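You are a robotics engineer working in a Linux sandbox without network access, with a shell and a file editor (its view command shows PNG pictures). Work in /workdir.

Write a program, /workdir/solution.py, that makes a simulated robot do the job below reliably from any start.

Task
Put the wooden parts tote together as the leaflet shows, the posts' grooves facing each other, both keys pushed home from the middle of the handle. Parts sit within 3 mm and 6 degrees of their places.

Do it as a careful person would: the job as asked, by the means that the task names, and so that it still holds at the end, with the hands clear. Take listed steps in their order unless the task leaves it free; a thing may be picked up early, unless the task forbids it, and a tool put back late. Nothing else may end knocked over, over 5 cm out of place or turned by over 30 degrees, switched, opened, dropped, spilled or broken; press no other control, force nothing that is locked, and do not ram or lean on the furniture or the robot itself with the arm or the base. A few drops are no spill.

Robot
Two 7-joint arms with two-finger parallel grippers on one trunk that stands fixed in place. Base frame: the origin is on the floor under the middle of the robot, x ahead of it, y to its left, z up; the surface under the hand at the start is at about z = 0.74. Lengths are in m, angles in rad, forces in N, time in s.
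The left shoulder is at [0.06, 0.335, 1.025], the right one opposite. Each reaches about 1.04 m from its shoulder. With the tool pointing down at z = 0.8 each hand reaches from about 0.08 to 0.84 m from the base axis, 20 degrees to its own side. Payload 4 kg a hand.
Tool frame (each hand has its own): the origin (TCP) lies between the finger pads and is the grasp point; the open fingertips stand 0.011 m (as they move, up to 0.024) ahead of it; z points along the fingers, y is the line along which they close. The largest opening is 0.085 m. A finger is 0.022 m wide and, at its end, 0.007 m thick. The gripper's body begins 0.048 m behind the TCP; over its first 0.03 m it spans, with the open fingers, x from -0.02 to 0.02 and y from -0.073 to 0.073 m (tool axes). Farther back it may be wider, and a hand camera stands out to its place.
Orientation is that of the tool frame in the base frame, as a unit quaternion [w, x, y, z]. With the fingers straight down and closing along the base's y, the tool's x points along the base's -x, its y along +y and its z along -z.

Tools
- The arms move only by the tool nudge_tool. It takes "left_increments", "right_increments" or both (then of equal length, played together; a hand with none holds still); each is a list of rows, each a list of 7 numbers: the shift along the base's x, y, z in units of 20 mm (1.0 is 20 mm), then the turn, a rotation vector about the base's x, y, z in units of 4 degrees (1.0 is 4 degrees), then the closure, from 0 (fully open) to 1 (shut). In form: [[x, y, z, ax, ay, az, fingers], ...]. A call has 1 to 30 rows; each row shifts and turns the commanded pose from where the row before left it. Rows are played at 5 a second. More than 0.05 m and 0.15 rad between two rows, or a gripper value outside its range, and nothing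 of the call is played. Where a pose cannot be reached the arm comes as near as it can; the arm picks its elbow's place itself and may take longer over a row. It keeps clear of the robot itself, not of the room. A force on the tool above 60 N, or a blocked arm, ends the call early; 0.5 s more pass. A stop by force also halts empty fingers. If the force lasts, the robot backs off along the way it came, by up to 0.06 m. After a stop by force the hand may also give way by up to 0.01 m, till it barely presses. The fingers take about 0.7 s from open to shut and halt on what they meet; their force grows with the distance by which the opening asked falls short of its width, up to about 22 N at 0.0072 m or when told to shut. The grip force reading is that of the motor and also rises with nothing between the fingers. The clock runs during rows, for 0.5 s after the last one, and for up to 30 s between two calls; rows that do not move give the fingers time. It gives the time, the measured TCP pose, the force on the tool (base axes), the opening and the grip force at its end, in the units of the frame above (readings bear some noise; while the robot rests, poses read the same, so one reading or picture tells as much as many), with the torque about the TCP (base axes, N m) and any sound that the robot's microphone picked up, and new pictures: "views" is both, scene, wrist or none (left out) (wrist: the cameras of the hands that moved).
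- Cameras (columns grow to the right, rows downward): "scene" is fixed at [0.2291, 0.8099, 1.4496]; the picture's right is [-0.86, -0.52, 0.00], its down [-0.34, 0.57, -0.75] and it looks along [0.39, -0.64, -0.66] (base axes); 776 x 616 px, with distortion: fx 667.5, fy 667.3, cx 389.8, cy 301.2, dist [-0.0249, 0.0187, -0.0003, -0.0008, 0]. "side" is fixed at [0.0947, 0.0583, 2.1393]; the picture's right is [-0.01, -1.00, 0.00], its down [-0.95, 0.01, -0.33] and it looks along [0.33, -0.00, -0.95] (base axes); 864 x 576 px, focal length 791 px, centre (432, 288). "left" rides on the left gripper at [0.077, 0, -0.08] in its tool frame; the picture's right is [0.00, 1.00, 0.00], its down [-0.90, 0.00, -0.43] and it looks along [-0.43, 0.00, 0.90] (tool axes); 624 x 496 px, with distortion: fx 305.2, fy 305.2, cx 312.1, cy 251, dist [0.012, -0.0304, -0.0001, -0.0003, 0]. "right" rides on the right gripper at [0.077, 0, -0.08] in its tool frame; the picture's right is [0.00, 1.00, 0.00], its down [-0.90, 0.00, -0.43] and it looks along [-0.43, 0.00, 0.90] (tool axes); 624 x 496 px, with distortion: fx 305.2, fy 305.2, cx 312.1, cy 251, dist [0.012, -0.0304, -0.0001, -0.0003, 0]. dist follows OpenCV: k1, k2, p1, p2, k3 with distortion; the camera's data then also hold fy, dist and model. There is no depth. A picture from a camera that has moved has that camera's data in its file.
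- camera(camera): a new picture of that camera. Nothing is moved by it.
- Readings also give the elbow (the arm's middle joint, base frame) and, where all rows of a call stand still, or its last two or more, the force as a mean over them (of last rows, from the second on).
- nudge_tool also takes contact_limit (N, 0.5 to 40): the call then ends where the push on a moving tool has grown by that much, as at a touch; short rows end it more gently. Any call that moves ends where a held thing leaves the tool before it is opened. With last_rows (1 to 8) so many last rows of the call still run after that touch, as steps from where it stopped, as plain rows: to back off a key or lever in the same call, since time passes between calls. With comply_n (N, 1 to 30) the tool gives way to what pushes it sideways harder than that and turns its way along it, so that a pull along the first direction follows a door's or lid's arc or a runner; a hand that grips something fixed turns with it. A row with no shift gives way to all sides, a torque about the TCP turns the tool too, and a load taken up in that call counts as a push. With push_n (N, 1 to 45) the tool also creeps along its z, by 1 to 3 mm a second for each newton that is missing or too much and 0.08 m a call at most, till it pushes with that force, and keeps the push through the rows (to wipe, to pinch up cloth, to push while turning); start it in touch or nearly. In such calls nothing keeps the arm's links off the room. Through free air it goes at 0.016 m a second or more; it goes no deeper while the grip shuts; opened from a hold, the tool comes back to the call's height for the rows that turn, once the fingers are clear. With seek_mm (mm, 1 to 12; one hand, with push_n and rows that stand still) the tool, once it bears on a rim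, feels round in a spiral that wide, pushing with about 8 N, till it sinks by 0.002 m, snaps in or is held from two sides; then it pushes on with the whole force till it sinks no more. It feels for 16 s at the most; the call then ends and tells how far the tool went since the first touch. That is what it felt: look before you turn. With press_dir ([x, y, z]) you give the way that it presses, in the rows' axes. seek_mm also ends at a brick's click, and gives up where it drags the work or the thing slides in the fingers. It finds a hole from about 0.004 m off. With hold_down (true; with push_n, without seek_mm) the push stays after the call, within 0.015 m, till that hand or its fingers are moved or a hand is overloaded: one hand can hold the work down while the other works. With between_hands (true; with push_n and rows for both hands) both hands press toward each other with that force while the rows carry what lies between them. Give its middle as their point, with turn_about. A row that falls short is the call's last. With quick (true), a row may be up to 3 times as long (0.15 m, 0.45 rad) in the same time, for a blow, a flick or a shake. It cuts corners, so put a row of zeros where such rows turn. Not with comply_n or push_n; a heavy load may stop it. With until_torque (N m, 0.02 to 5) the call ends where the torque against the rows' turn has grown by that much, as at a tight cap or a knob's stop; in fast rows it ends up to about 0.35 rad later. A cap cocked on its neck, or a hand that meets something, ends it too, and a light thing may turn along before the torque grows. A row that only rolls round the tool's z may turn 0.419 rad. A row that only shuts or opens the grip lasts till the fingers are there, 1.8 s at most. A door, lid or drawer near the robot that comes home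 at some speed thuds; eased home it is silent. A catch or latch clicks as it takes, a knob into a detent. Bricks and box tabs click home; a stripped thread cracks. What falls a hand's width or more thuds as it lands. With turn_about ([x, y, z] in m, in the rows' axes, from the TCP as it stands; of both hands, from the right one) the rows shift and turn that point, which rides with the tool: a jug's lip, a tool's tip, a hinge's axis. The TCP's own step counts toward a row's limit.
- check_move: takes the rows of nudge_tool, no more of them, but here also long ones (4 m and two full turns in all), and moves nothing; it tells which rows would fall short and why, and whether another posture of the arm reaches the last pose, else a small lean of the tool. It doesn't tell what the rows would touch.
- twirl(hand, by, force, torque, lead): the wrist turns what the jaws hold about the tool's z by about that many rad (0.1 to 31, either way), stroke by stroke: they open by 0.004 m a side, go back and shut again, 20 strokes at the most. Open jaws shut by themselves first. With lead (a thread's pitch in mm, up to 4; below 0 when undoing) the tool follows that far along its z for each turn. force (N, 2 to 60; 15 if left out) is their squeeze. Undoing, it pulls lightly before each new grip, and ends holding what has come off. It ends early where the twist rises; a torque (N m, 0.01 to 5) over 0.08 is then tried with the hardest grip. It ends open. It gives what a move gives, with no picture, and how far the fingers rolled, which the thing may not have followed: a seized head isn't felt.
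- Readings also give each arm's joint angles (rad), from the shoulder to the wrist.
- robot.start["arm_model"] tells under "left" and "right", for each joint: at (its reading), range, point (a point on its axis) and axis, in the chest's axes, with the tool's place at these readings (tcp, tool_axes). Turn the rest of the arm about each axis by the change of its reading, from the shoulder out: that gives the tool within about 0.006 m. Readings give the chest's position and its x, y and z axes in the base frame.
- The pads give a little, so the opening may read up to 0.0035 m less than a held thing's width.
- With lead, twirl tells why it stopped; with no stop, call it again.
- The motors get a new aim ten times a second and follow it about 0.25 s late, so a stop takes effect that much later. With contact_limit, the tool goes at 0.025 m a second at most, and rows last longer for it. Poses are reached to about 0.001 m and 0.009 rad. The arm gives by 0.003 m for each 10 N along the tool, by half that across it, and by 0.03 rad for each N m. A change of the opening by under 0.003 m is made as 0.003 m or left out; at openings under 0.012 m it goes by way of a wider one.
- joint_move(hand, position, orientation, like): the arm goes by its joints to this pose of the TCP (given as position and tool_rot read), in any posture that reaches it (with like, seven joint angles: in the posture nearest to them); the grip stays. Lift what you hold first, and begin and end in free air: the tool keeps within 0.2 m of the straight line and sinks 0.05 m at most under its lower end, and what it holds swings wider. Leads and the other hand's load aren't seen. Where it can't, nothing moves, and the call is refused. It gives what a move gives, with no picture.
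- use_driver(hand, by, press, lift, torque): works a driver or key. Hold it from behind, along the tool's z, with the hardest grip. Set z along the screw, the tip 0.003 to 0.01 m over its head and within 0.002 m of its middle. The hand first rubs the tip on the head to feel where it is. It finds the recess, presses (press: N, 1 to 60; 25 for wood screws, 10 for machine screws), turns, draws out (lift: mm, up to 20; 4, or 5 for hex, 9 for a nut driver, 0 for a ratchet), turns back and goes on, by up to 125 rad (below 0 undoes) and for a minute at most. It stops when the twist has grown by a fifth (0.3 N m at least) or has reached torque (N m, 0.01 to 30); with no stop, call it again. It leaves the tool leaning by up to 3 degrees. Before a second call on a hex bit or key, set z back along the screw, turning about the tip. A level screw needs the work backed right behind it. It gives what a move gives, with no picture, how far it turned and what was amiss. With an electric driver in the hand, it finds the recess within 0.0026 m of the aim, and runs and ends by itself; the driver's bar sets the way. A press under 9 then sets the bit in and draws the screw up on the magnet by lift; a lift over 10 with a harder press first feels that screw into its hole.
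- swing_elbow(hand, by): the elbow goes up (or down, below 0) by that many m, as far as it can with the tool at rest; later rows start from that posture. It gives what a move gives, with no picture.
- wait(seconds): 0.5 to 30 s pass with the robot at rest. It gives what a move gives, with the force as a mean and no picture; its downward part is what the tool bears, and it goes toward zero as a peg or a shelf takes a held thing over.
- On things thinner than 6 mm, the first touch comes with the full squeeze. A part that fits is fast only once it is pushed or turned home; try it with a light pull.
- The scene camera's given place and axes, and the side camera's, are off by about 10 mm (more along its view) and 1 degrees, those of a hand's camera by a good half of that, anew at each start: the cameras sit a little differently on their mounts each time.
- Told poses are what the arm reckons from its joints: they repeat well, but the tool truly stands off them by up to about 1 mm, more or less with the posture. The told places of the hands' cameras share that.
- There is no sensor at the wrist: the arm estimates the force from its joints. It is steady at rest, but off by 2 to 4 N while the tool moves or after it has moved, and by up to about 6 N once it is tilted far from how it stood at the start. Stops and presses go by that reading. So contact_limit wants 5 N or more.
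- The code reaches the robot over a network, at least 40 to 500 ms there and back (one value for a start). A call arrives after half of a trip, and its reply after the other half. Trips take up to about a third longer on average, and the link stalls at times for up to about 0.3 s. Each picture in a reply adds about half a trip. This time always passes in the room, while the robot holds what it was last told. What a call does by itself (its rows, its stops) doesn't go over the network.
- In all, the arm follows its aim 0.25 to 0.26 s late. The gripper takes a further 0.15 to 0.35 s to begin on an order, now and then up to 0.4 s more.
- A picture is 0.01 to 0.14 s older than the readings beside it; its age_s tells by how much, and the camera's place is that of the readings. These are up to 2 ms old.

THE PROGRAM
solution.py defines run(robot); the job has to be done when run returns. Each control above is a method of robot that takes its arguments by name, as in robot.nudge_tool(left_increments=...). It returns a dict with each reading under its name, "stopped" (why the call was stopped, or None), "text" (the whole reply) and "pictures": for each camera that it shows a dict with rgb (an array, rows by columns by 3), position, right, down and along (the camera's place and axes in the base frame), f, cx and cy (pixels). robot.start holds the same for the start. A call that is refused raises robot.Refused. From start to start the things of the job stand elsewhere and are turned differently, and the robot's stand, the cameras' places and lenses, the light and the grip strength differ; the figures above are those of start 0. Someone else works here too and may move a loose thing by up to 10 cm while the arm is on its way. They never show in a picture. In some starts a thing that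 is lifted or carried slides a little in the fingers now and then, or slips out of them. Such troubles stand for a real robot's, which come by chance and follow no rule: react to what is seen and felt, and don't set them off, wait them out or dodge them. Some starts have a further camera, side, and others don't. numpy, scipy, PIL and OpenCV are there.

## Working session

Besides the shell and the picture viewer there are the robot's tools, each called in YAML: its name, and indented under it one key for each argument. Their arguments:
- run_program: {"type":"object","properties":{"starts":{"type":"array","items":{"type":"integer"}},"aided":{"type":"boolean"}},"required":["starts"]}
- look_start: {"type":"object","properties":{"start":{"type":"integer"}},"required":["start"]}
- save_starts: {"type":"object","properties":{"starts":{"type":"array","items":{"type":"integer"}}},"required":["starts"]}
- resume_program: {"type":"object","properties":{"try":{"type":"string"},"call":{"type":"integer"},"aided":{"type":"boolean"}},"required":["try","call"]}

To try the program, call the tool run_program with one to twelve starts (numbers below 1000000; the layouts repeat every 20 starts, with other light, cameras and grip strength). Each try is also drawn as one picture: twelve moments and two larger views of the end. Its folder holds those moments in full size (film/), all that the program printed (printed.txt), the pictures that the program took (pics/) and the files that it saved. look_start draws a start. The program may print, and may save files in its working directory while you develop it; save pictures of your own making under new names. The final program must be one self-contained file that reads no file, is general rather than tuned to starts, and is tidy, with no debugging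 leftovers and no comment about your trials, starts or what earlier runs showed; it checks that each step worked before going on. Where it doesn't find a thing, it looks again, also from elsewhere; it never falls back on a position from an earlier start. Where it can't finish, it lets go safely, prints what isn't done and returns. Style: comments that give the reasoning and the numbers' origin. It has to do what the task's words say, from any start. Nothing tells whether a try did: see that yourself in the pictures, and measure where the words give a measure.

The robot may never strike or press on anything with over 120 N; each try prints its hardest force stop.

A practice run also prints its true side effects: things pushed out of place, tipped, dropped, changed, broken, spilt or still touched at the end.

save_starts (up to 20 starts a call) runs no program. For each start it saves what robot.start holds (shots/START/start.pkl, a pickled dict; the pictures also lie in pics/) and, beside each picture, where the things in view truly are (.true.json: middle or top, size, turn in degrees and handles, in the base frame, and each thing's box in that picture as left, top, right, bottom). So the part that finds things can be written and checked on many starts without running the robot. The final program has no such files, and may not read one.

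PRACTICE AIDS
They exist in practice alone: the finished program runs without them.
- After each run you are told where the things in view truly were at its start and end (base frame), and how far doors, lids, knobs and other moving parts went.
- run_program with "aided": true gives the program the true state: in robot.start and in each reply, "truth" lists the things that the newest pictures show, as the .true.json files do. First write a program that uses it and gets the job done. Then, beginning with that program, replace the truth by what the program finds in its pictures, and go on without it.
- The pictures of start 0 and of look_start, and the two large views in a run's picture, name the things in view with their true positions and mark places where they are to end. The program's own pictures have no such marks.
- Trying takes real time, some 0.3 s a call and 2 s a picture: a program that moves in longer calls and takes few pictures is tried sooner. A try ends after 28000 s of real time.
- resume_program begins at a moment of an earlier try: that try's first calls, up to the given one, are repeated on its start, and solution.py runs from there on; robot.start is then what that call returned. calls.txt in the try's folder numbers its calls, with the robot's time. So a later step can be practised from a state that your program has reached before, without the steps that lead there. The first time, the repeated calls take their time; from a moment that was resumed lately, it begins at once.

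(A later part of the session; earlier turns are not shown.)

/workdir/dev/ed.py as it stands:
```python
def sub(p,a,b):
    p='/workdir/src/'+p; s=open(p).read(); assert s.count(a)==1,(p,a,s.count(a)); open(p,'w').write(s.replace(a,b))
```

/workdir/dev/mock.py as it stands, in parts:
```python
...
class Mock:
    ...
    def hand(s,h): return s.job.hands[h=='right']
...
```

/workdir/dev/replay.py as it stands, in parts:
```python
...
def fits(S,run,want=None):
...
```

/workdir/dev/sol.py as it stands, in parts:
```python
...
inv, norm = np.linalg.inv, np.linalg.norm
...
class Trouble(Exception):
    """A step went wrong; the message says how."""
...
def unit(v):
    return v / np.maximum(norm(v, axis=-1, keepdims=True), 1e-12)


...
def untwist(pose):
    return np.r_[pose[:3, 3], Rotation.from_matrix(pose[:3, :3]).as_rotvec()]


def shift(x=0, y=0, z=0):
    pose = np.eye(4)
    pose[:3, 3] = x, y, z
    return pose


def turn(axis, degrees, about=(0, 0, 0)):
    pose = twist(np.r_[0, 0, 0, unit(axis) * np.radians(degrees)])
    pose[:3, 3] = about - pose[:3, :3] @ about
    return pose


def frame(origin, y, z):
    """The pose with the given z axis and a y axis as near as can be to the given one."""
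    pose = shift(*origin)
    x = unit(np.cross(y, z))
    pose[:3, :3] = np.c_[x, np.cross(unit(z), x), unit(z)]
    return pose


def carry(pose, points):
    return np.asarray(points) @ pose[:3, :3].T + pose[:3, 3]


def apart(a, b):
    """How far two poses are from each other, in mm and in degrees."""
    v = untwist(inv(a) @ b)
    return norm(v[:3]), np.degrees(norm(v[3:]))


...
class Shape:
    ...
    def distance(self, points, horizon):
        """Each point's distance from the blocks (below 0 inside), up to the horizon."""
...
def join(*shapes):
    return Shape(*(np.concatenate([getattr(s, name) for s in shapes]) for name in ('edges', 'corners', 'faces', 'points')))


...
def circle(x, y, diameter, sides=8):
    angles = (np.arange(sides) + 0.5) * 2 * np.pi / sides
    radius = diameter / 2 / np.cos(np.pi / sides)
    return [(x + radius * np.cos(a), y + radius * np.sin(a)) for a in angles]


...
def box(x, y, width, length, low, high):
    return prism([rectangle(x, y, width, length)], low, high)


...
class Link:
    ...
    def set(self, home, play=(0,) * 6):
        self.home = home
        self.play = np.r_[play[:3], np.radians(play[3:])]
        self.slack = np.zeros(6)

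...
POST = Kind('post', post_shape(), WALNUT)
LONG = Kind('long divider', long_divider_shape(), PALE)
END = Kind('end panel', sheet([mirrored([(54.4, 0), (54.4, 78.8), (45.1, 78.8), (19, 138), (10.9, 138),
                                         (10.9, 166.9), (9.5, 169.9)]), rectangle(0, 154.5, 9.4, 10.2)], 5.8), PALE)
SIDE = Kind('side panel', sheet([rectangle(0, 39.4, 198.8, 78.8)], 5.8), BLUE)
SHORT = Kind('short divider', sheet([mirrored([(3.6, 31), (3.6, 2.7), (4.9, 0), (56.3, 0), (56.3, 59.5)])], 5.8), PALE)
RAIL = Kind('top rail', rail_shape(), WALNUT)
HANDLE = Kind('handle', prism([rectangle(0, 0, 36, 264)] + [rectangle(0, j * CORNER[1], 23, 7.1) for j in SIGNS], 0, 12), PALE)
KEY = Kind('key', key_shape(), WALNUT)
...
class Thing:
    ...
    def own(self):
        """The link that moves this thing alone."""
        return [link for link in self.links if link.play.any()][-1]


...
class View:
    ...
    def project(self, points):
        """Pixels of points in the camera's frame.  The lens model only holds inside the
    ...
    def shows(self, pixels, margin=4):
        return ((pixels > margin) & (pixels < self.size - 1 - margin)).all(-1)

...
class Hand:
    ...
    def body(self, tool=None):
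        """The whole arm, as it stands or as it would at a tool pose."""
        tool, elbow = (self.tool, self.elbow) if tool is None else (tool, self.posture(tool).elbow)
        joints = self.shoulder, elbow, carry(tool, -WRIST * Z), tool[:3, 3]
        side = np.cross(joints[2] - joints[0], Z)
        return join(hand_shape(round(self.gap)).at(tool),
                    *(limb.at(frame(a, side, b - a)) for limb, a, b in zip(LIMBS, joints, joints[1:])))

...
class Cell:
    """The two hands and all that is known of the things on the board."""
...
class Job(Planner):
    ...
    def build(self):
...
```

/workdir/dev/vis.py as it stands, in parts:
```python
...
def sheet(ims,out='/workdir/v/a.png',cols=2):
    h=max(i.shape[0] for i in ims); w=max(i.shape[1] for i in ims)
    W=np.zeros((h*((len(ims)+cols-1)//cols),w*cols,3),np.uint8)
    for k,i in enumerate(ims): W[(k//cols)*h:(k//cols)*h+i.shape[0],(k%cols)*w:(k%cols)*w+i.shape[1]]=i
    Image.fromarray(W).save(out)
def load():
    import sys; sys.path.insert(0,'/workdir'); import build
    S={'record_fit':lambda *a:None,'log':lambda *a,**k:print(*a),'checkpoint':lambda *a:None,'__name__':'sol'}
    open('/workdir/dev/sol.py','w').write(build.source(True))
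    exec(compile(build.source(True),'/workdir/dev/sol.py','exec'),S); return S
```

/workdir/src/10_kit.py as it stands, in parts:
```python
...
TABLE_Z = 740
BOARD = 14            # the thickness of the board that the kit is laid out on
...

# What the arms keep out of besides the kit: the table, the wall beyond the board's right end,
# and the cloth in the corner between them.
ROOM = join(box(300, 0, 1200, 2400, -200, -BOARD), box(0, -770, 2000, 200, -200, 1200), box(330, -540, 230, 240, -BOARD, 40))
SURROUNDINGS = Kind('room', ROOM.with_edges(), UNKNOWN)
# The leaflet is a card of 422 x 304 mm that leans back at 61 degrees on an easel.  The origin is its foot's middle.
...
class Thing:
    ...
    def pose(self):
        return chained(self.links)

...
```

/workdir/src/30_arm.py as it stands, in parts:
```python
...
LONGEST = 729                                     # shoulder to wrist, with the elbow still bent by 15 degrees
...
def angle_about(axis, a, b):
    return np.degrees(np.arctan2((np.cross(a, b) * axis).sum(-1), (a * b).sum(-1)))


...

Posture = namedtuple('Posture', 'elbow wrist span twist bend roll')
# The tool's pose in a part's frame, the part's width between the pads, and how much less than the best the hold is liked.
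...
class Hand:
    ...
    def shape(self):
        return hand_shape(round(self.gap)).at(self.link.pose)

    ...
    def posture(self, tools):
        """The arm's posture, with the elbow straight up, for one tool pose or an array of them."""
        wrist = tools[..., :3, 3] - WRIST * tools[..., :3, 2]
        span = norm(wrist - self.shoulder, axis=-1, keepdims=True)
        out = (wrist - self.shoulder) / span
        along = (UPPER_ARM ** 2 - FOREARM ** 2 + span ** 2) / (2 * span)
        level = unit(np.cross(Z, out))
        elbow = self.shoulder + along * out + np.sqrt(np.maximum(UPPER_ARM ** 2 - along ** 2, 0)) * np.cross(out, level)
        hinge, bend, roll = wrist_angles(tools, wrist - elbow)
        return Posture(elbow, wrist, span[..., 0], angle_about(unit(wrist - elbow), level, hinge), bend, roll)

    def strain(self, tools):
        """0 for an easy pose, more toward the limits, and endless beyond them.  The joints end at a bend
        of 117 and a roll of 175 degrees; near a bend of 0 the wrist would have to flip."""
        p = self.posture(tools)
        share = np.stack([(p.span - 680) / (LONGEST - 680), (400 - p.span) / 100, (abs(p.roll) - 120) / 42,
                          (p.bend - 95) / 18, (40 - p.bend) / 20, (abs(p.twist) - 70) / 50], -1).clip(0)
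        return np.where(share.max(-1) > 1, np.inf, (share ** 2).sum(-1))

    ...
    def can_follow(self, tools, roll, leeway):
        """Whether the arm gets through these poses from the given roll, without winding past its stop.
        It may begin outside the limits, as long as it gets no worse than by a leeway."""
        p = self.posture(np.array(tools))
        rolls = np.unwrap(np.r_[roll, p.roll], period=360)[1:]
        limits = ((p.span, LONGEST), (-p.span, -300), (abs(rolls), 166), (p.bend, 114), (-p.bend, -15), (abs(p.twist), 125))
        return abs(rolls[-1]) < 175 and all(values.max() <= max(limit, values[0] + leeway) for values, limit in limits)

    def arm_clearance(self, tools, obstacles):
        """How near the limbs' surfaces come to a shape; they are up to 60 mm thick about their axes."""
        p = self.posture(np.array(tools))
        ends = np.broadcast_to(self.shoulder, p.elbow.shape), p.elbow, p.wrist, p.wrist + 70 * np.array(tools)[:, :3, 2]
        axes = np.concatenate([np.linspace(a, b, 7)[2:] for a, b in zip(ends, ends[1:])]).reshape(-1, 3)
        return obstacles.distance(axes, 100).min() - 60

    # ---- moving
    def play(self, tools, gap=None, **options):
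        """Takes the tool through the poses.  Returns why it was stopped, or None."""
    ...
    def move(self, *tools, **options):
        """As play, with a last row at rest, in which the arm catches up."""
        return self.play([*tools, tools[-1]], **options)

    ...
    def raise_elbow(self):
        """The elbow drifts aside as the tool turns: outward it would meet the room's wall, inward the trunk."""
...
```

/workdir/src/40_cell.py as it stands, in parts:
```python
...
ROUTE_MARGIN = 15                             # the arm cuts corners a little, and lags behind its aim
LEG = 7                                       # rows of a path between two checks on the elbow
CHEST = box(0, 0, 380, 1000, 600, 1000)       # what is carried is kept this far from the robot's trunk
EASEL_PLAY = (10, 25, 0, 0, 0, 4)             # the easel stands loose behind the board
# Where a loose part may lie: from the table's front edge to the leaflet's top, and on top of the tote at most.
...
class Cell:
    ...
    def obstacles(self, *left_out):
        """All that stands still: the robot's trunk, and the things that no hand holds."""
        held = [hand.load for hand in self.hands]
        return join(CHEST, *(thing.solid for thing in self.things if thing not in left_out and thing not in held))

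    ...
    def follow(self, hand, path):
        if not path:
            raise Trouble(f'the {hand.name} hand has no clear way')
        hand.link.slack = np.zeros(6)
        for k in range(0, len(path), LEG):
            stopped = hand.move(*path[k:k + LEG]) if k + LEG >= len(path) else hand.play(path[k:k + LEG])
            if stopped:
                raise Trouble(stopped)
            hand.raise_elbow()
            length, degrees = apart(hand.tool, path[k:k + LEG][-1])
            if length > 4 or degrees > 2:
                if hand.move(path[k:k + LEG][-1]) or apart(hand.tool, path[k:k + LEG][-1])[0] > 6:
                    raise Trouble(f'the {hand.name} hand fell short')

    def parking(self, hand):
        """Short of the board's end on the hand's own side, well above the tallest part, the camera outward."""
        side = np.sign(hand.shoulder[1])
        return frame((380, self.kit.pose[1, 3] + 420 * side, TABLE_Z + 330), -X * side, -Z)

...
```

```bash
cd /workdir/dev && cat vis.py replay.py | head -70; python3 show.py 014_start37 1 0 558 865; awk '$1>=865 && $1<=885' ../runs/014_start37/log.txt | cut -c1-170 | grep "observe\|pushed\|seen\|SITS"
```

```text
"""dev helpers: overlay of marks on a view"""
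import numpy as np, cv2
from PIL import Image
def overlay(S, view, things, scale=2, crop=None, hands=False):
    m=S['Marks'](view,things); blockers=view.hands
    im=cv2.resize(np.clip(view.rgb,0,255).astype(np.uint8),None,fx=scale,fy=scale,interpolation=cv2.INTER_CUBIC)
    if len(m.owner):
        f=m.found(); px=m.pixels
        for (u,v),w,ok in zip((px+.5)*scale-.5,m.weight,f):
            if w==0: continue
            c=(255,255,0) if w<.2 else ((0,255,0) if ok>.5 else (255,0,0))
            im[int(round(v)),int(round(u))]=c
            if scale>=2 and w>=.2: im[int(round(v))+1,int(round(u))]=c; im[int(round(v)),int(round(u))+1]=c
    if hands:
        for cs in S['carry'](np.linalg.inv(view.pose),blockers.corners):
            if cs[:,2].min()>5:
                h=cv2.convexHull(((view.project(cs)+.5)*scale).astype(np.int32)); cv2.polylines(im,[h],True,(255,0,255),1)
    if crop: x0,y0,x1,y1=[int(c*scale) for c in crop]; im=im[y0:y1,x0:x1]
    return im
def sheet(ims,out='/workdir/v/a.png',cols=2):
    h=max(i.shape[0] for i in ims); w=max(i.shape[1] for i in ims)
    W=np.zeros((h*((len(ims)+cols-1)//cols),w*cols,3),np.uint8)
    for k,i in enumerate(ims): W[(k//cols)*h:(k//cols)*h+i.shape[0],(k%cols)*w:(k%cols)*w+i.shape[1]]=i
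    Image.fromarray(W).save(out)
def load():
    import sys; sys.path.insert(0,'/workdir'); import build
    S={'record_fit':lambda *a:None,'log':lambda *a,**k:print(*a),'checkpoint':lambda *a:None,'__name__':'sol'}
    open('/workdir/dev/sol.py','w').write(build.source(True))
    exec(compile(build.source(True),'/workdir/dev/sol.py','exec'),S); return S
"""loads the fits recorded in a run, with their pictures"""
import pickle,zlib,io,glob,os,re,numpy as np,json
from PIL import Image
def pictures(run):
    calls=[int(l.split()[0]) for l in open(f'/workdir/runs/{run}/calls.txt') if l.split()[-1]=='camera']
    files=sorted((f for f in glob.glob(f'/workdir/runs/{run}/pics/*.png') if not os.path.basename(f).startswith('000')),key=lambda f:int(os.path.basename(f).split('_')[0]))
    return dict(zip(calls[len(calls)-len(files):],files))
def fits(S,run,want=None):
    m=pictures(run)
    class U(pickle.Unpickler):
        def persistent_load(s,p):
            if p[0]=='pic':
                n,c=p[1].split('_'); f=m.get(int(n)) or f'/workdir/runs/{run}/pics/000_{c}.png'
                return dict(p[2],rgb=np.array(Image.open(f).convert('RGB')),file=f)
            if p[0]=='g': return S[p[1].replace('_Job','Job')]
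    f=open(f'/workdir/runs/{run}/fits.pkl','rb')
    while True:
        try: n,d=pickle.load(f)
        except EOFError: return
        if want is None or want(n):
            o=U(io.BytesIO(zlib.decompress(d))).load()
            for v in o[0]:
                for k in('rgb','colours'): v.__dict__.pop(k,None)
            yield n,o
 865 1170.5   observe 0.53 moved [-0.2  0.   0.2] [ 0.1  0.  -0.1] base [0.69 0.11]
 868 1174.4   observe 0.88 moved [-8.2 -0.   5.8] [-0. -0.  0.] base [0.66 0.11]
 872 1182.5   pushed to 4 [[0.04, 0.29, -0.32], [-0.79, 0.29, -0.67]] [ 1.7 -2.5  1.1] False
 873 1184.1   pushed to 15.5 [[-0.45, 0.27, 0.18], [0.57, 0.27, 0.02]] [ 2.5 -1.5  4.9] False
 875 1184.1   observe 0.94 moved [ 0.4  0.  -0.3] [-0.  -0.1  0. ] base [0.71 0.12]
 875 1184.1   seen [[-0.76, -0.52, 0.07], [0.5, -0.52, -0.0]]
 879 1187.7   SITS top rail 0.94 0.4 1.11 [-0.2  -0.15 -0.34] [0.19 1.08 0.21]
```

View /workdir/v/a.png

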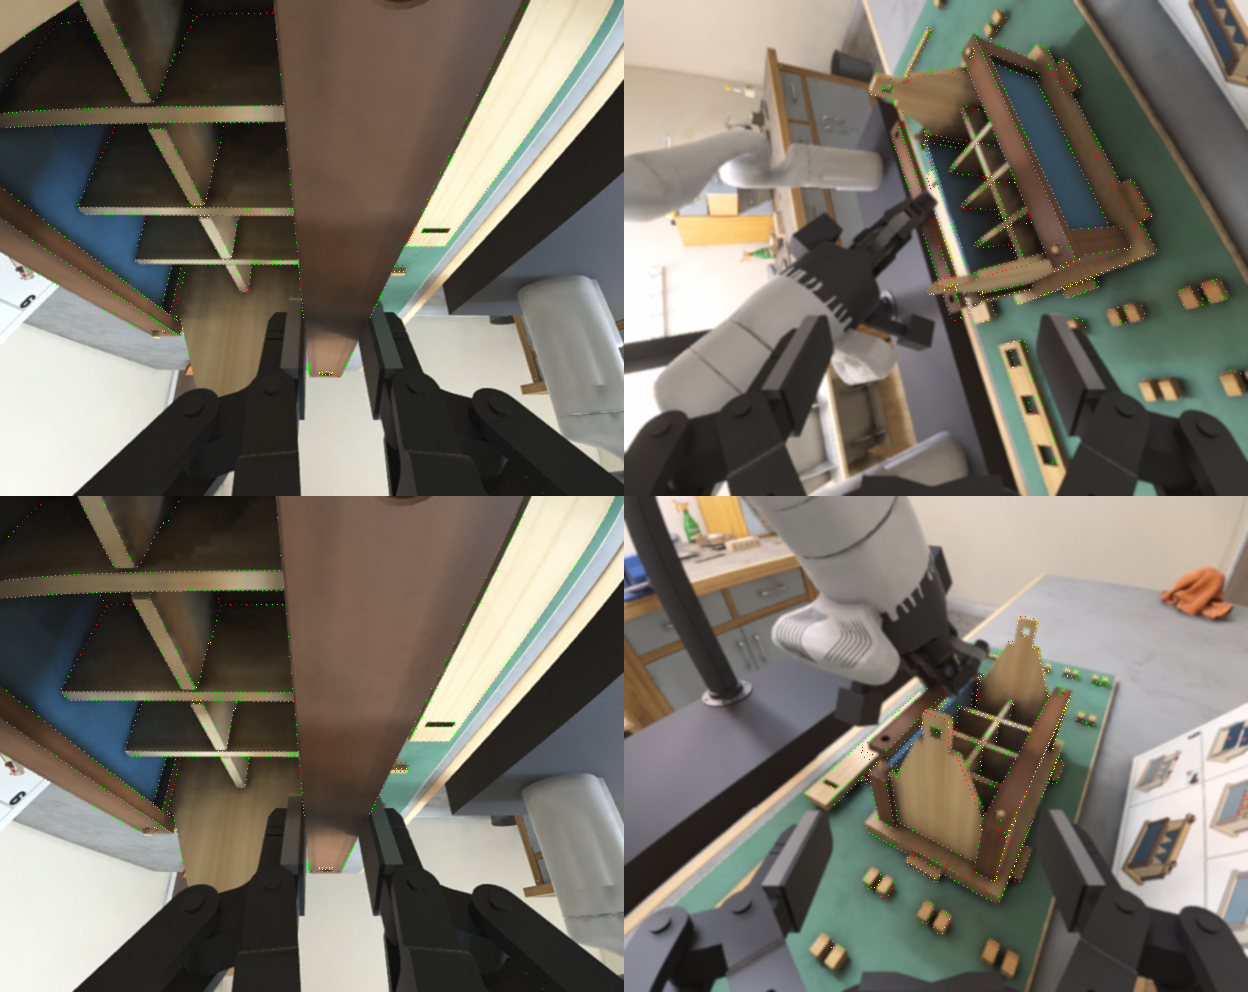

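```bash
cd /workdir/runs && for s in 0{08,09,10,11,14}_start*; do [ -f $s/log.txt ] || continue; echo "== $s: $(awk '/PLAN/{k=$4" "$5} /observe/{ if (match($0,/moved \[[^]]*\] \[[^]]*\]/)) { t=substr($0,RSTART+6,RLENGTH-6); gsub(/[][]/," ",t); split(t,a," "); d=sqrt(a[1]^2+a[3]^2); if (d>3.5 || a[5]>3 || a[5]<-3) printf "%s(%.0f,%.0f,%.0f°) ", k,a[1],a[3],a[5] } } /slipped out/{printf "OUT:%s@%s ", k,$1}' $s/log.txt | cut -c1-330)"; done; grep -B6 "slipped out" 014_start32/log.txt 014_start31/log.txt 011_start13/log.txt 010_start1/log.txt | grep "play\|TEXT\|SOUND" | cut -c1-210 | tail -22
```

```text
== 008_start1: 
== 009_start1: 
== 010_start1: OUT:end panel@186 
== 011_start13: OUT:end panel@190 
== 011_start18: 
== 011_start2: 
== 011_start4: 
== 011_start5: 
== 011_start8: key [(-1,1,5°) key [(-2,3,8°) key [(-3,9,39°) 
== 014_start20: side panel(-0,6,0°) 
== 014_start23: 
== 014_start24: end panel(-0,6,0°) 
== 014_start25: 
== 014_start27: 
== 014_start28: end panel(-4,2,3°) 
== 014_start29: 
== 014_start30: 
== 014_start31: end panel(0,15,-0°) side panel(-1,4,0°) short divider(2,2,-11°) short divider(-4,10,-0°) OUT:short divider@533 
== 014_start32: OUT:post [@66 
== 014_start37: top rail(7,-6,-1°) top rail(-8,6,-0°) 
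== 014_start39: long divider(-1,6,-0°) 
014_start32/log.txt-  66  133.2    play right 7  err [ 0.6 -0.5 -0. ] 0.21 F [-1.   0.5  1.6] gap 0.0 swivel -32 roll 31 stopped in row 7 (right hand): the held thing left the tool; the commanded pose is now th
014_start31/log.txt- 531  875.7    play right 9 {'contact_limit': 8} err [-0.2 -0.9  0. ] 0.4 F [-1.1  0.5 -0.5] gap 26.0 swivel 14 roll -88 
014_start31/log.txt- 532  877.2    play right 1  err [-0.1 -0.5  0.2] 0.33 F [-1.5  0.6 -0.2] gap 6.0 swivel 14 roll -88 
014_start31/log.txt- 533  879.6    play right 5 {'contact_limit': 20} err [0.6 0.5 0.7] 0.18 F [-1.1  0.8  5.6] gap 0.0 swivel 14 roll -87 
011_start13/log.txt- 190  377.4    play right 20  err [ 89.9 -88.3   0.9] 79.26 F [ 0.3 -0.2  0.7] gap 0.0 swivel 18 roll -50 stopped in row 7 (right hand): the held thing left the tool; the commanded pose is n
010_start1/log.txt- 186  404.2    play right 20  err [  50.9 -123.4   -0.1] 46.13 F [ 1.2  0.7 -1.6] gap 0.0 swivel 8 roll -31 stopped in row 12 (right hand): the held thing left the tool; the commanded pose is
```

```bash
cd /workdir/runs && grep -B7 "TROUBLE stopped" 014_start20/log.txt | grep -v "TEXT\|borne\|SITS" | cut -c1-130; grep -h "raised elbow" 014_start*/log.txt | awk '{b=$8; a=$9; if(b<0){b=-b}; if(a<0){a=-a}; k=int(b/10)*10; n[k]++; s[k]+=a} END{for(k in n) print k, n[k], s[k]/n[k]}' | sort -n;  python3 -c "import mujoco" ; python3 -c "import pybullet"; python3 -c "import numba"; which gcc g++
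```

```text
left_finger_gap: 0.0061
left_finger_force: 39.9
left_joint angles: [0.052, 0.887, 0.375, 1.169, -0.319, 1.14, -1.237]
left_elbow: [0.3869, 0.319, 1.2891]
right_position: [0.3833, -0.2852, 1.0706]
right_tool_rot: [0.026, 0.716, 0.697
 400  606.4    play right 6  err [ 3.3 15.   0.6] 3.43 F [-1.5  0.3  0.7] gap 85.1 swivel 22 roll -58 stopped in row 5 (right hand
 400  606.4 TROUBLE stopped in row 5 (right hand): the arm was blocked (upper arm on something outside); the commanded pose is now
--
left_finger_gap: 0.022
left_finger_force: 40.8
left_joint angles: [-0.044, 0.731, 0.178, 1.724, -0.178, 0.705, -1.26]
left_elbow: [0.341, 0.348, 1.3371]
right_position: [0.3825, -0.2783, 1.0716]
right_tool_rot: [0.028, 0.711, 0.703,
 595  908.8    play right 6  err [ 2.5 21.9  1.6] 3.6 F [ 0.   2.4 -0.1] gap 85.1 swivel 21 roll -58 stopped in row 5 (right hand)
 595  908.8 TROUBLE stopped in row 5 (right hand): the arm was blocked (upper arm on something outside); the commanded pose is now
10 134 14.7313
20 242 14.2645
30 73 22.3288
40 23 26.5217
50 4 22.75
60 6 35.1667
70 2 18.5
80 1 9
140 1 36Traceback (most recent call last):
  File "<string>", line 1, in <module>
    import pybullet
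ModuleNotFoundError: No module named 'pybullet'
Traceback (most recent call last):
  File "<string>", line 1, in <module>
    import numba
ModuleNotFoundError: No module named 'numba'
which: no gcc in (/usr/local/sbin:/usr/local/bin:/usr/sbin:/usr/bin:/sbin:/bin)
which: no g++ in (/usr/local/sbin:/usr/local/bin:/usr/sbin:/usr/bin:/sbin:/bin)
```

```bash
cd /workdir/dev && python3 -c "import mujoco; print(mujoco.__version__)"; cat > w1.py <<'E'
import vis,replay,numpy as np,sys
S=vis.load(); globals().update({k:v for k,v in S.items() if k[:2]!='__'})
ims=[];c=[]
for run in ('014_start20','014_start37','014_start28'):
  seen=set()
  for n,(views,things,reaches,only) in replay.fits(S,run,lambda n:n%3==0):
    kit=things[0].pose
    for v in views:
        if v.picture['file'] in seen: continue
        seen.add(v.picture['file'])
        p=carry(inv(v.pose),carry(kit,(-515,-640,600)))
        px=v.project(p)
        if p[2]>0 and v.shows(px,-60): c.append((norm(px-v.centre),run,n,v,kit))
c.sort(key=lambda t:t[0]); print([(round(a),b,n) for a,b,n,_,_ in c[:8]])
for _,run,n,v,kit in c[:2]:
    im=np.array(v.picture['rgb'])
    for z in range(0,900,100):
        for x in range(-800,-200,100):
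            p=carry(inv(v.pose),carry(kit,(x,-670,z))); u=v.project(p).astype(int)
            if p[2]>0: cv2.circle(im,tuple(map(int,u)),4 if (x,z)==(-500,600) else 1,(255,0,0),-1)
    ims.append(im)
vis.sheet(ims)
E
python3 w1.py
```

```text
3.10.0
[(209, '014_start37', 261), (218, '014_start37', 87), (294, '014_start37', 156), (437, '014_start37', 411)]
```

View /workdir/v/a.png

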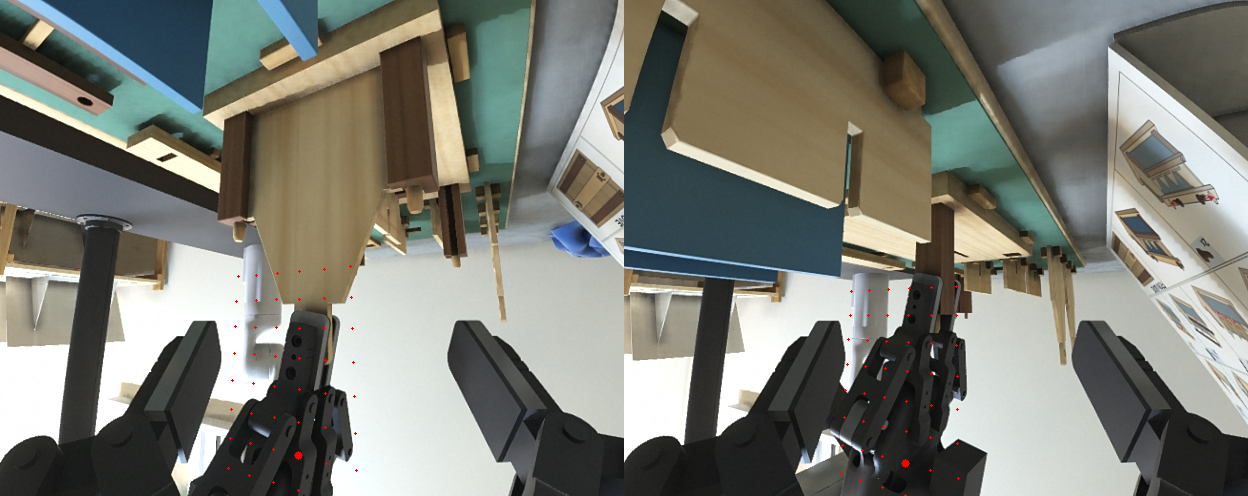

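```bash
cd /workdir/dev && cat ed.py && cp -r ../src /workdir/dev/src_014 && python3 - <<'E'
from ed import sub
sub('10_kit.py','''# What the arms keep out of besides the kit: the table, the wall beyond the board's right end,
# and the cloth in the corner between them.
ROOM = join(box(300, 0, 1200, 2400, -200, -BOARD), box(0, -770, 2000, 200, -200, 1200), box(330, -540, 230, 240, -BOARD, 40))''',
'''# What the arms keep out of besides the kit: the table, the wall beyond the board's right end,
# the tool rack on that wall, and the cloth in the corner.
ROOM = join(box(300, 0, 1200, 2400, -200, -BOARD), box(0, -770, 2000, 200, -200, 1200),
            box(-730, -635, 600, 70, 350, 900), box(330, -540, 230, 240, -BOARD, 40))''')
sub('30_arm.py',"Posture = namedtuple('Posture', 'elbow wrist span twist bend roll')",
"""# Besides the joints' places: the shoulder's distance and bearing to the wrist, how far the upper arm leans from upright
# toward it, and the angles of the last three joints.
Posture = namedtuple('Posture', 'elbow wrist span bearing lean twist bend roll')""")
sub('30_arm.py','''        return Posture(elbow, wrist, span[..., 0], angle_about(unit(wrist - elbow), level, hinge), bend, roll)
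''','''        return Posture(elbow, wrist, span[..., 0], angle_about(Z, Y, level), angle_about(level, Z, elbow - self.shoulder),
                       angle_about(unit(wrist - elbow), level, hinge), bend, roll)
''')
sub('30_arm.py','''        of 117 and a roll of 175 degrees; near a bend of 0 the wrist would have to flip."""
        p = self.posture(tools)
        share = np.stack([(p.span - 680) / (LONGEST - 680), (400 - p.span) / 100, (abs(p.roll) - 120) / 42,
                          (p.bend - 95) / 18, (40 - p.bend) / 20, (abs(p.twist) - 70) / 50], -1).clip(0)''',
'''        of 117 and a roll of 175 degrees.  Near a bend of 0 the wrist would have to flip, and near a lean of 0
        the shoulder, which then takes up to 90 degrees more than the bearing."""
        p = self.posture(tools)
        share = np.stack([(p.span - 680) / (LONGEST - 680), (400 - p.span) / 100, (abs(p.bearing) - 60) / 22, (22 - p.lean) / 20,
                          (abs(p.twist) - 70) / 50, (p.bend - 95) / 18, (40 - p.bend) / 20, (abs(p.roll) - 120) / 42], -1).clip(0)''')
sub('30_arm.py','''        limits = ((p.span, LONGEST), (-p.span, -300), (abs(rolls), 166), (p.bend, 114), (-p.bend, -15), (abs(p.twist), 125))
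''','''        limits = ((p.span, LONGEST), (-p.span, -300), (abs(p.bearing), 85), (-p.lean, 3),
                  (abs(p.twist), 125), (p.bend, 114), (-p.bend, -15), (abs(rolls), 166))
''')
sub('30_arm.py','''        """How near the limbs' surfaces come to a shape; they are up to 60 mm thick about their axes."""
        p = self.posture(np.array(tools))
        ends = np.broadcast_to(self.shoulder, p.elbow.shape), p.elbow, p.wrist, p.wrist + 70 * np.array(tools)[:, :3, 2]
        axes = np.concatenate([np.linspace(a, b, 7)[2:] for a, b in zip(ends, ends[1:])]).reshape(-1, 3)
        return obstacles.distance(axes, 100).min() - 60
''','''        """How near the limbs' surfaces come to a shape.  They are up to 60 mm thick about their axes, and
        the elbow may have drifted 100 mm outward."""
        p = self.posture(np.array(tools))
        ends = np.broadcast_to(self.shoulder, p.elbow.shape), p.elbow, p.wrist, p.wrist + 70 * np.array(tools)[:, :3, 2]
        axes = [point for a, b in zip(ends, ends[1:]) for point in np.linspace(a, b, 7)[2:]]
        drifted = p.elbow + 100 * np.sign(self.shoulder[1]) * unit(np.cross(Z, p.wrist - self.shoulder))
        return obstacles.distance(np.concatenate(axes + [drifted]), 100).min() - 60

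    def legs(self, path):
        """A path in pieces, in each of which the elbow drifts little.  It does so by about a quarter of
        the tool's turn, and fast while the upper arm is nearly upright."""
        leg, drift = [], 0
        for last, tool in zip([self.tool] + path, path):
            leg.append(tool)
            drift += max(1, apart(last, tool)[1] / 4, 2.5 * (self.posture(tool).lean < 14))
            if drift >= 7 or tool is path[-1]:
                yield leg
                leg, drift = [], 0
''')
sub('40_cell.py','''LEG = 7                                       # rows of a path between two checks on the elbow
CHEST = box(0, 0, 380, 1000, 600, 1000)       # what is carried is kept this far from the robot's trunk
''','''TRUNK = join(box(0, 0, 380, 1000, 600, 1000), box(0, 0, 240, 240, 1000, 1700))     # with room to spare
''')
sub('40_cell.py','return join(CHEST, *','return join(TRUNK, *')
sub('40_cell.py','''        for k in range(0, len(path), LEG):
            stopped = hand.move(*path[k:k + LEG]) if k + LEG >= len(path) else hand.play(path[k:k + LEG])
            if stopped:
                raise Trouble(stopped)
            hand.raise_elbow()
            length, degrees = apart(hand.tool, path[k:k + LEG][-1])
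            if length > 4 or degrees > 2:
                if hand.move(path[k:k + LEG][-1]) or apart(hand.tool, path[k:k + LEG][-1])[0] > 6:
                    raise Trouble(f'the {hand.name} hand fell short')
''','''        for leg in hand.legs(path):
            stopped = hand.move(*leg) if leg[-1] is path[-1] else hand.play(leg)
            if stopped:
                raise Trouble(stopped)
            hand.raise_elbow()
            length, degrees = apart(hand.tool, leg[-1])
            if (length > 4 or degrees > 2) and (hand.move(leg[-1]) or apart(hand.tool, leg[-1])[0] > 6):
                raise Trouble(f'the {hand.name} hand fell short')
''')
sub('40_cell.py','''        """Short of the board's end on the hand's own side, well above the tallest part, the camera outward."""
        side = np.sign(hand.shoulder[1])
        return frame((380, self.kit.pose[1, 3] + 420 * side, TABLE_Z + 330), -X * side, -Z)''',
'''        """Over the board's end on the hand's own side, well above the tallest part, the camera outward."""
        side = np.sign(hand.shoulder[1])
        return frame((510, self.kit.pose[1, 3] + 420 * side, TABLE_Z + 330), -X * side, -Z)''')
E
cat > x.sh <<'E'
#!/bin/bash
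# mock on all distinct kit places
cd /workdir/dev
(python3 mock.py ${1:-0} 0 1 2 4 5 8 > /tmp/m1.txt 2>&1 &  python3 mock.py ${1:-0} 9 10 12 13 18 7 17 > /tmp/m2.txt 2>&1; wait)
grep -h "^start\|TROUBLE\|Error\|views" /tmp/m1.txt /tmp/m2.txt | cut -c1-200
E
chmod +x x.sh; time ./x.sh 1; grep -h watch /tmp/m1.txt /tmp/m2.txt | awk '{print $2}' | sort -n | uniq -c | head -8
```

```text
def sub(p,a,b):
    p='/workdir/src/'+p; s=open(p).read(); assert s.count(a)==1,(p,a,s.count(a)); open(p,'w').write(s.replace(a,b))
start 0 [615. 120.] ok calls 639 rows 3088 pics 170 cpu 37
start 1 [615.  20.] ok calls 604 rows 2916 pics 169 cpu 34
start 2 [565. -30.] ok calls 634 rows 3055 pics 169 cpu 33
start 4 [465. -30.] ok calls 636 rows 3033 pics 169 cpu 36
start 5 [565.  20.] ok calls 648 rows 3132 pics 170 cpu 37
start 8 [665.  20.] ok calls 643 rows 3202 pics 170 cpu 39
start 9 [515.  20.] ok calls 636 rows 3052 pics 169 cpu 35
start 10 [615. -30.] ok calls 629 rows 3009 pics 169 cpu 33
start 12 [565.  70.] ok calls 640 rows 3113 pics 170 cpu 39
start 13 [465.  20.] ok calls 714 rows 3404 pics 170 cpu 42
start 18 [515.  70.] ok calls 646 rows 3067 pics 169 cpu 34
start 7 [465. -30.] ok calls 638 rows 3013 pics 169 cpu 36
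start 17 [465.  20.] ok calls 684 rows 3280 pics 169 cpu 27
      2 1
      6 4
      2 5
     11 6
     17 7
     52 8
     57 9
     48 10
real	4m6.301s
user	7m46.979s
sys	0m1.060s
```

```bash
cd /workdir/dev && cat starts.py | head -30 && cat > drops.py <<'E'
"""own physics model of dropped parts, to collect resting poses for planner tests: drops.py out n start..."""
import sys,pickle,numpy as np,mujoco
out,N=sys.argv[1],int(sys.argv[2]); which=list(map(int,sys.argv[3:])); sys.argv=['mock','-1']
from mock import *
rec=[]
follow0=Cell.follow
def follow(self,hand,path):
    if hand.load and path:
        rel=inv(hand.link.pose)@hand.load.pose
        seat=next(k for k,s in enumerate(self.seats) if not s.part)
        rec.append(dict(seat=seat,hand=hand.name,kind=hand.load.kind.name,path=[t@rel for t in [hand.tool]+path],
            others=[(p.kind.name,p.pose,self.seats.index(p.seat) if p.seat else None) for p in self.parts if p is not hand.load],
            solid=self.obstacles().corners[2:],easel=self.easel.links[-1].pose))
    return follow0(self,hand,path)
Cell.follow=follow
KINDS={k.name:k for k in (POST,LONG,END,SIDE,SHORT,RAIL,HANDLE,KEY)}
def model(r,mu):
    meshes=[];geoms=[];body=[]
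    def mesh(c):
        meshes.append(f'<mesh name="m{len(meshes)}" vertex="{" ".join(f"{v:.5f}" for v in (c/1000).ravel())}"/>'); return f'<geom type="mesh" mesh="m{len(meshes)-1}" density="550"/>'
    for c in r['solid']:
        if np.ptp(c,axis=0).min()>.2 and c[:,2].min()<1050: geoms.append(mesh(c))
    for c in KINDS[r['kind']].shape.corners: body.append(mesh(c))
    return mujoco.MjModel.from_xml_string(f'''<mujoco><option timestep="0.001" cone="elliptic"><flag multiccd="enable"/></option><default><geom friction="{mu} 0.005 0.0001" solref="0.004 0.8"/></default><asset>{"".join(meshes)}</asset>
    <worldbody>{"".join(geoms)}<body><freejoint/>{"".join(body)}</body></worldbody></mujoco>''')
rng=np.random.default_rng(which[0]); cases=[]
for i in which:
    s,k,keys=starts.load(i); m=Mock(s); m.keys=keys; job=m.job=Job(m); job.rough_board=lambda:shift(*k,754); rec.clear()
    for p,y in zip(job.parts,(-90,0,-90,180)): p.own.home=p.own.home@turn(Z,y)
    job.build()
    for r in rec:
        for n in range(N):
            M=model(r,rng.choice([.4,.7,1.])); D=mujoco.MjData(M); j=rng.integers(1,len(r['path'])); P=r['path'][j]
            x,y,z,w=(Rotation.from_rotvec(rng.normal(size=3)*.03)*Rotation.from_matrix(P[:3,:3])).as_quat()
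            D.qpos[:]=np.r_[P[:3,3]/1000,w,x,y,z]; v=untwist(inv(r['path'][j-1])@P)*5*rng.uniform(.3,1)
            D.qvel[:]=np.r_[P[:3,:3]@v[:3]/1000,v[3:]+rng.normal(size=3)*.7]
            for _ in range(2500): mujoco.mj_step(M,D)
            w,x,y,z=D.qpos[3:]; T=shift(*D.qpos[:3]*1000); T[:3,:3]=Rotation.from_quat((x,y,z,w)).as_matrix()
            cases.append(dict({a:b for a,b in r.items() if a not in('solid','path')},start=i,kit=k,pose=T,drop=P))
    print(i,len(cases),flush=True)
    pickle.dump(cases,open(out,'wb'))
E
(timeout 570 python3 drops.py d1.pkl 3 0 4 8 12 > /tmp/d1.txt 2>&1 & timeout 570 python3 drops.py d2.pkl 3 1 13 2 18 > /tmp/d2.txt 2>&1; wait); tail -n 4 /tmp/d1.txt /tmp/d2.txt
```

```text
import pickle,json,numpy as np
def load(i):
    s=pickle.load(open(f'/workdir/shots/{i}/start.pkl','rb'))
    things=[]
    for c in s['pictures']:
        for t in json.load(open(f'/workdir/shots/{i}/pics/000_{c}.true.json'))['things']:
            if not any(t['centre']==u['centre'] for u in things): things.append(t)
    posts=[t for t in things if t['name']=='grooved post']; p0=max(posts,key=lambda t:t['centre'][1])
    kit=np.array(p0['centre'][:2])*1000+[130,190]
    return s,kit,[t for t in things if t['name']=='handle key']
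==> /tmp/d1.txt <==
0 54
4 105
8 159
12 213

==> /tmp/d2.txt <==
1 51
13 105
2 156
18 207
```

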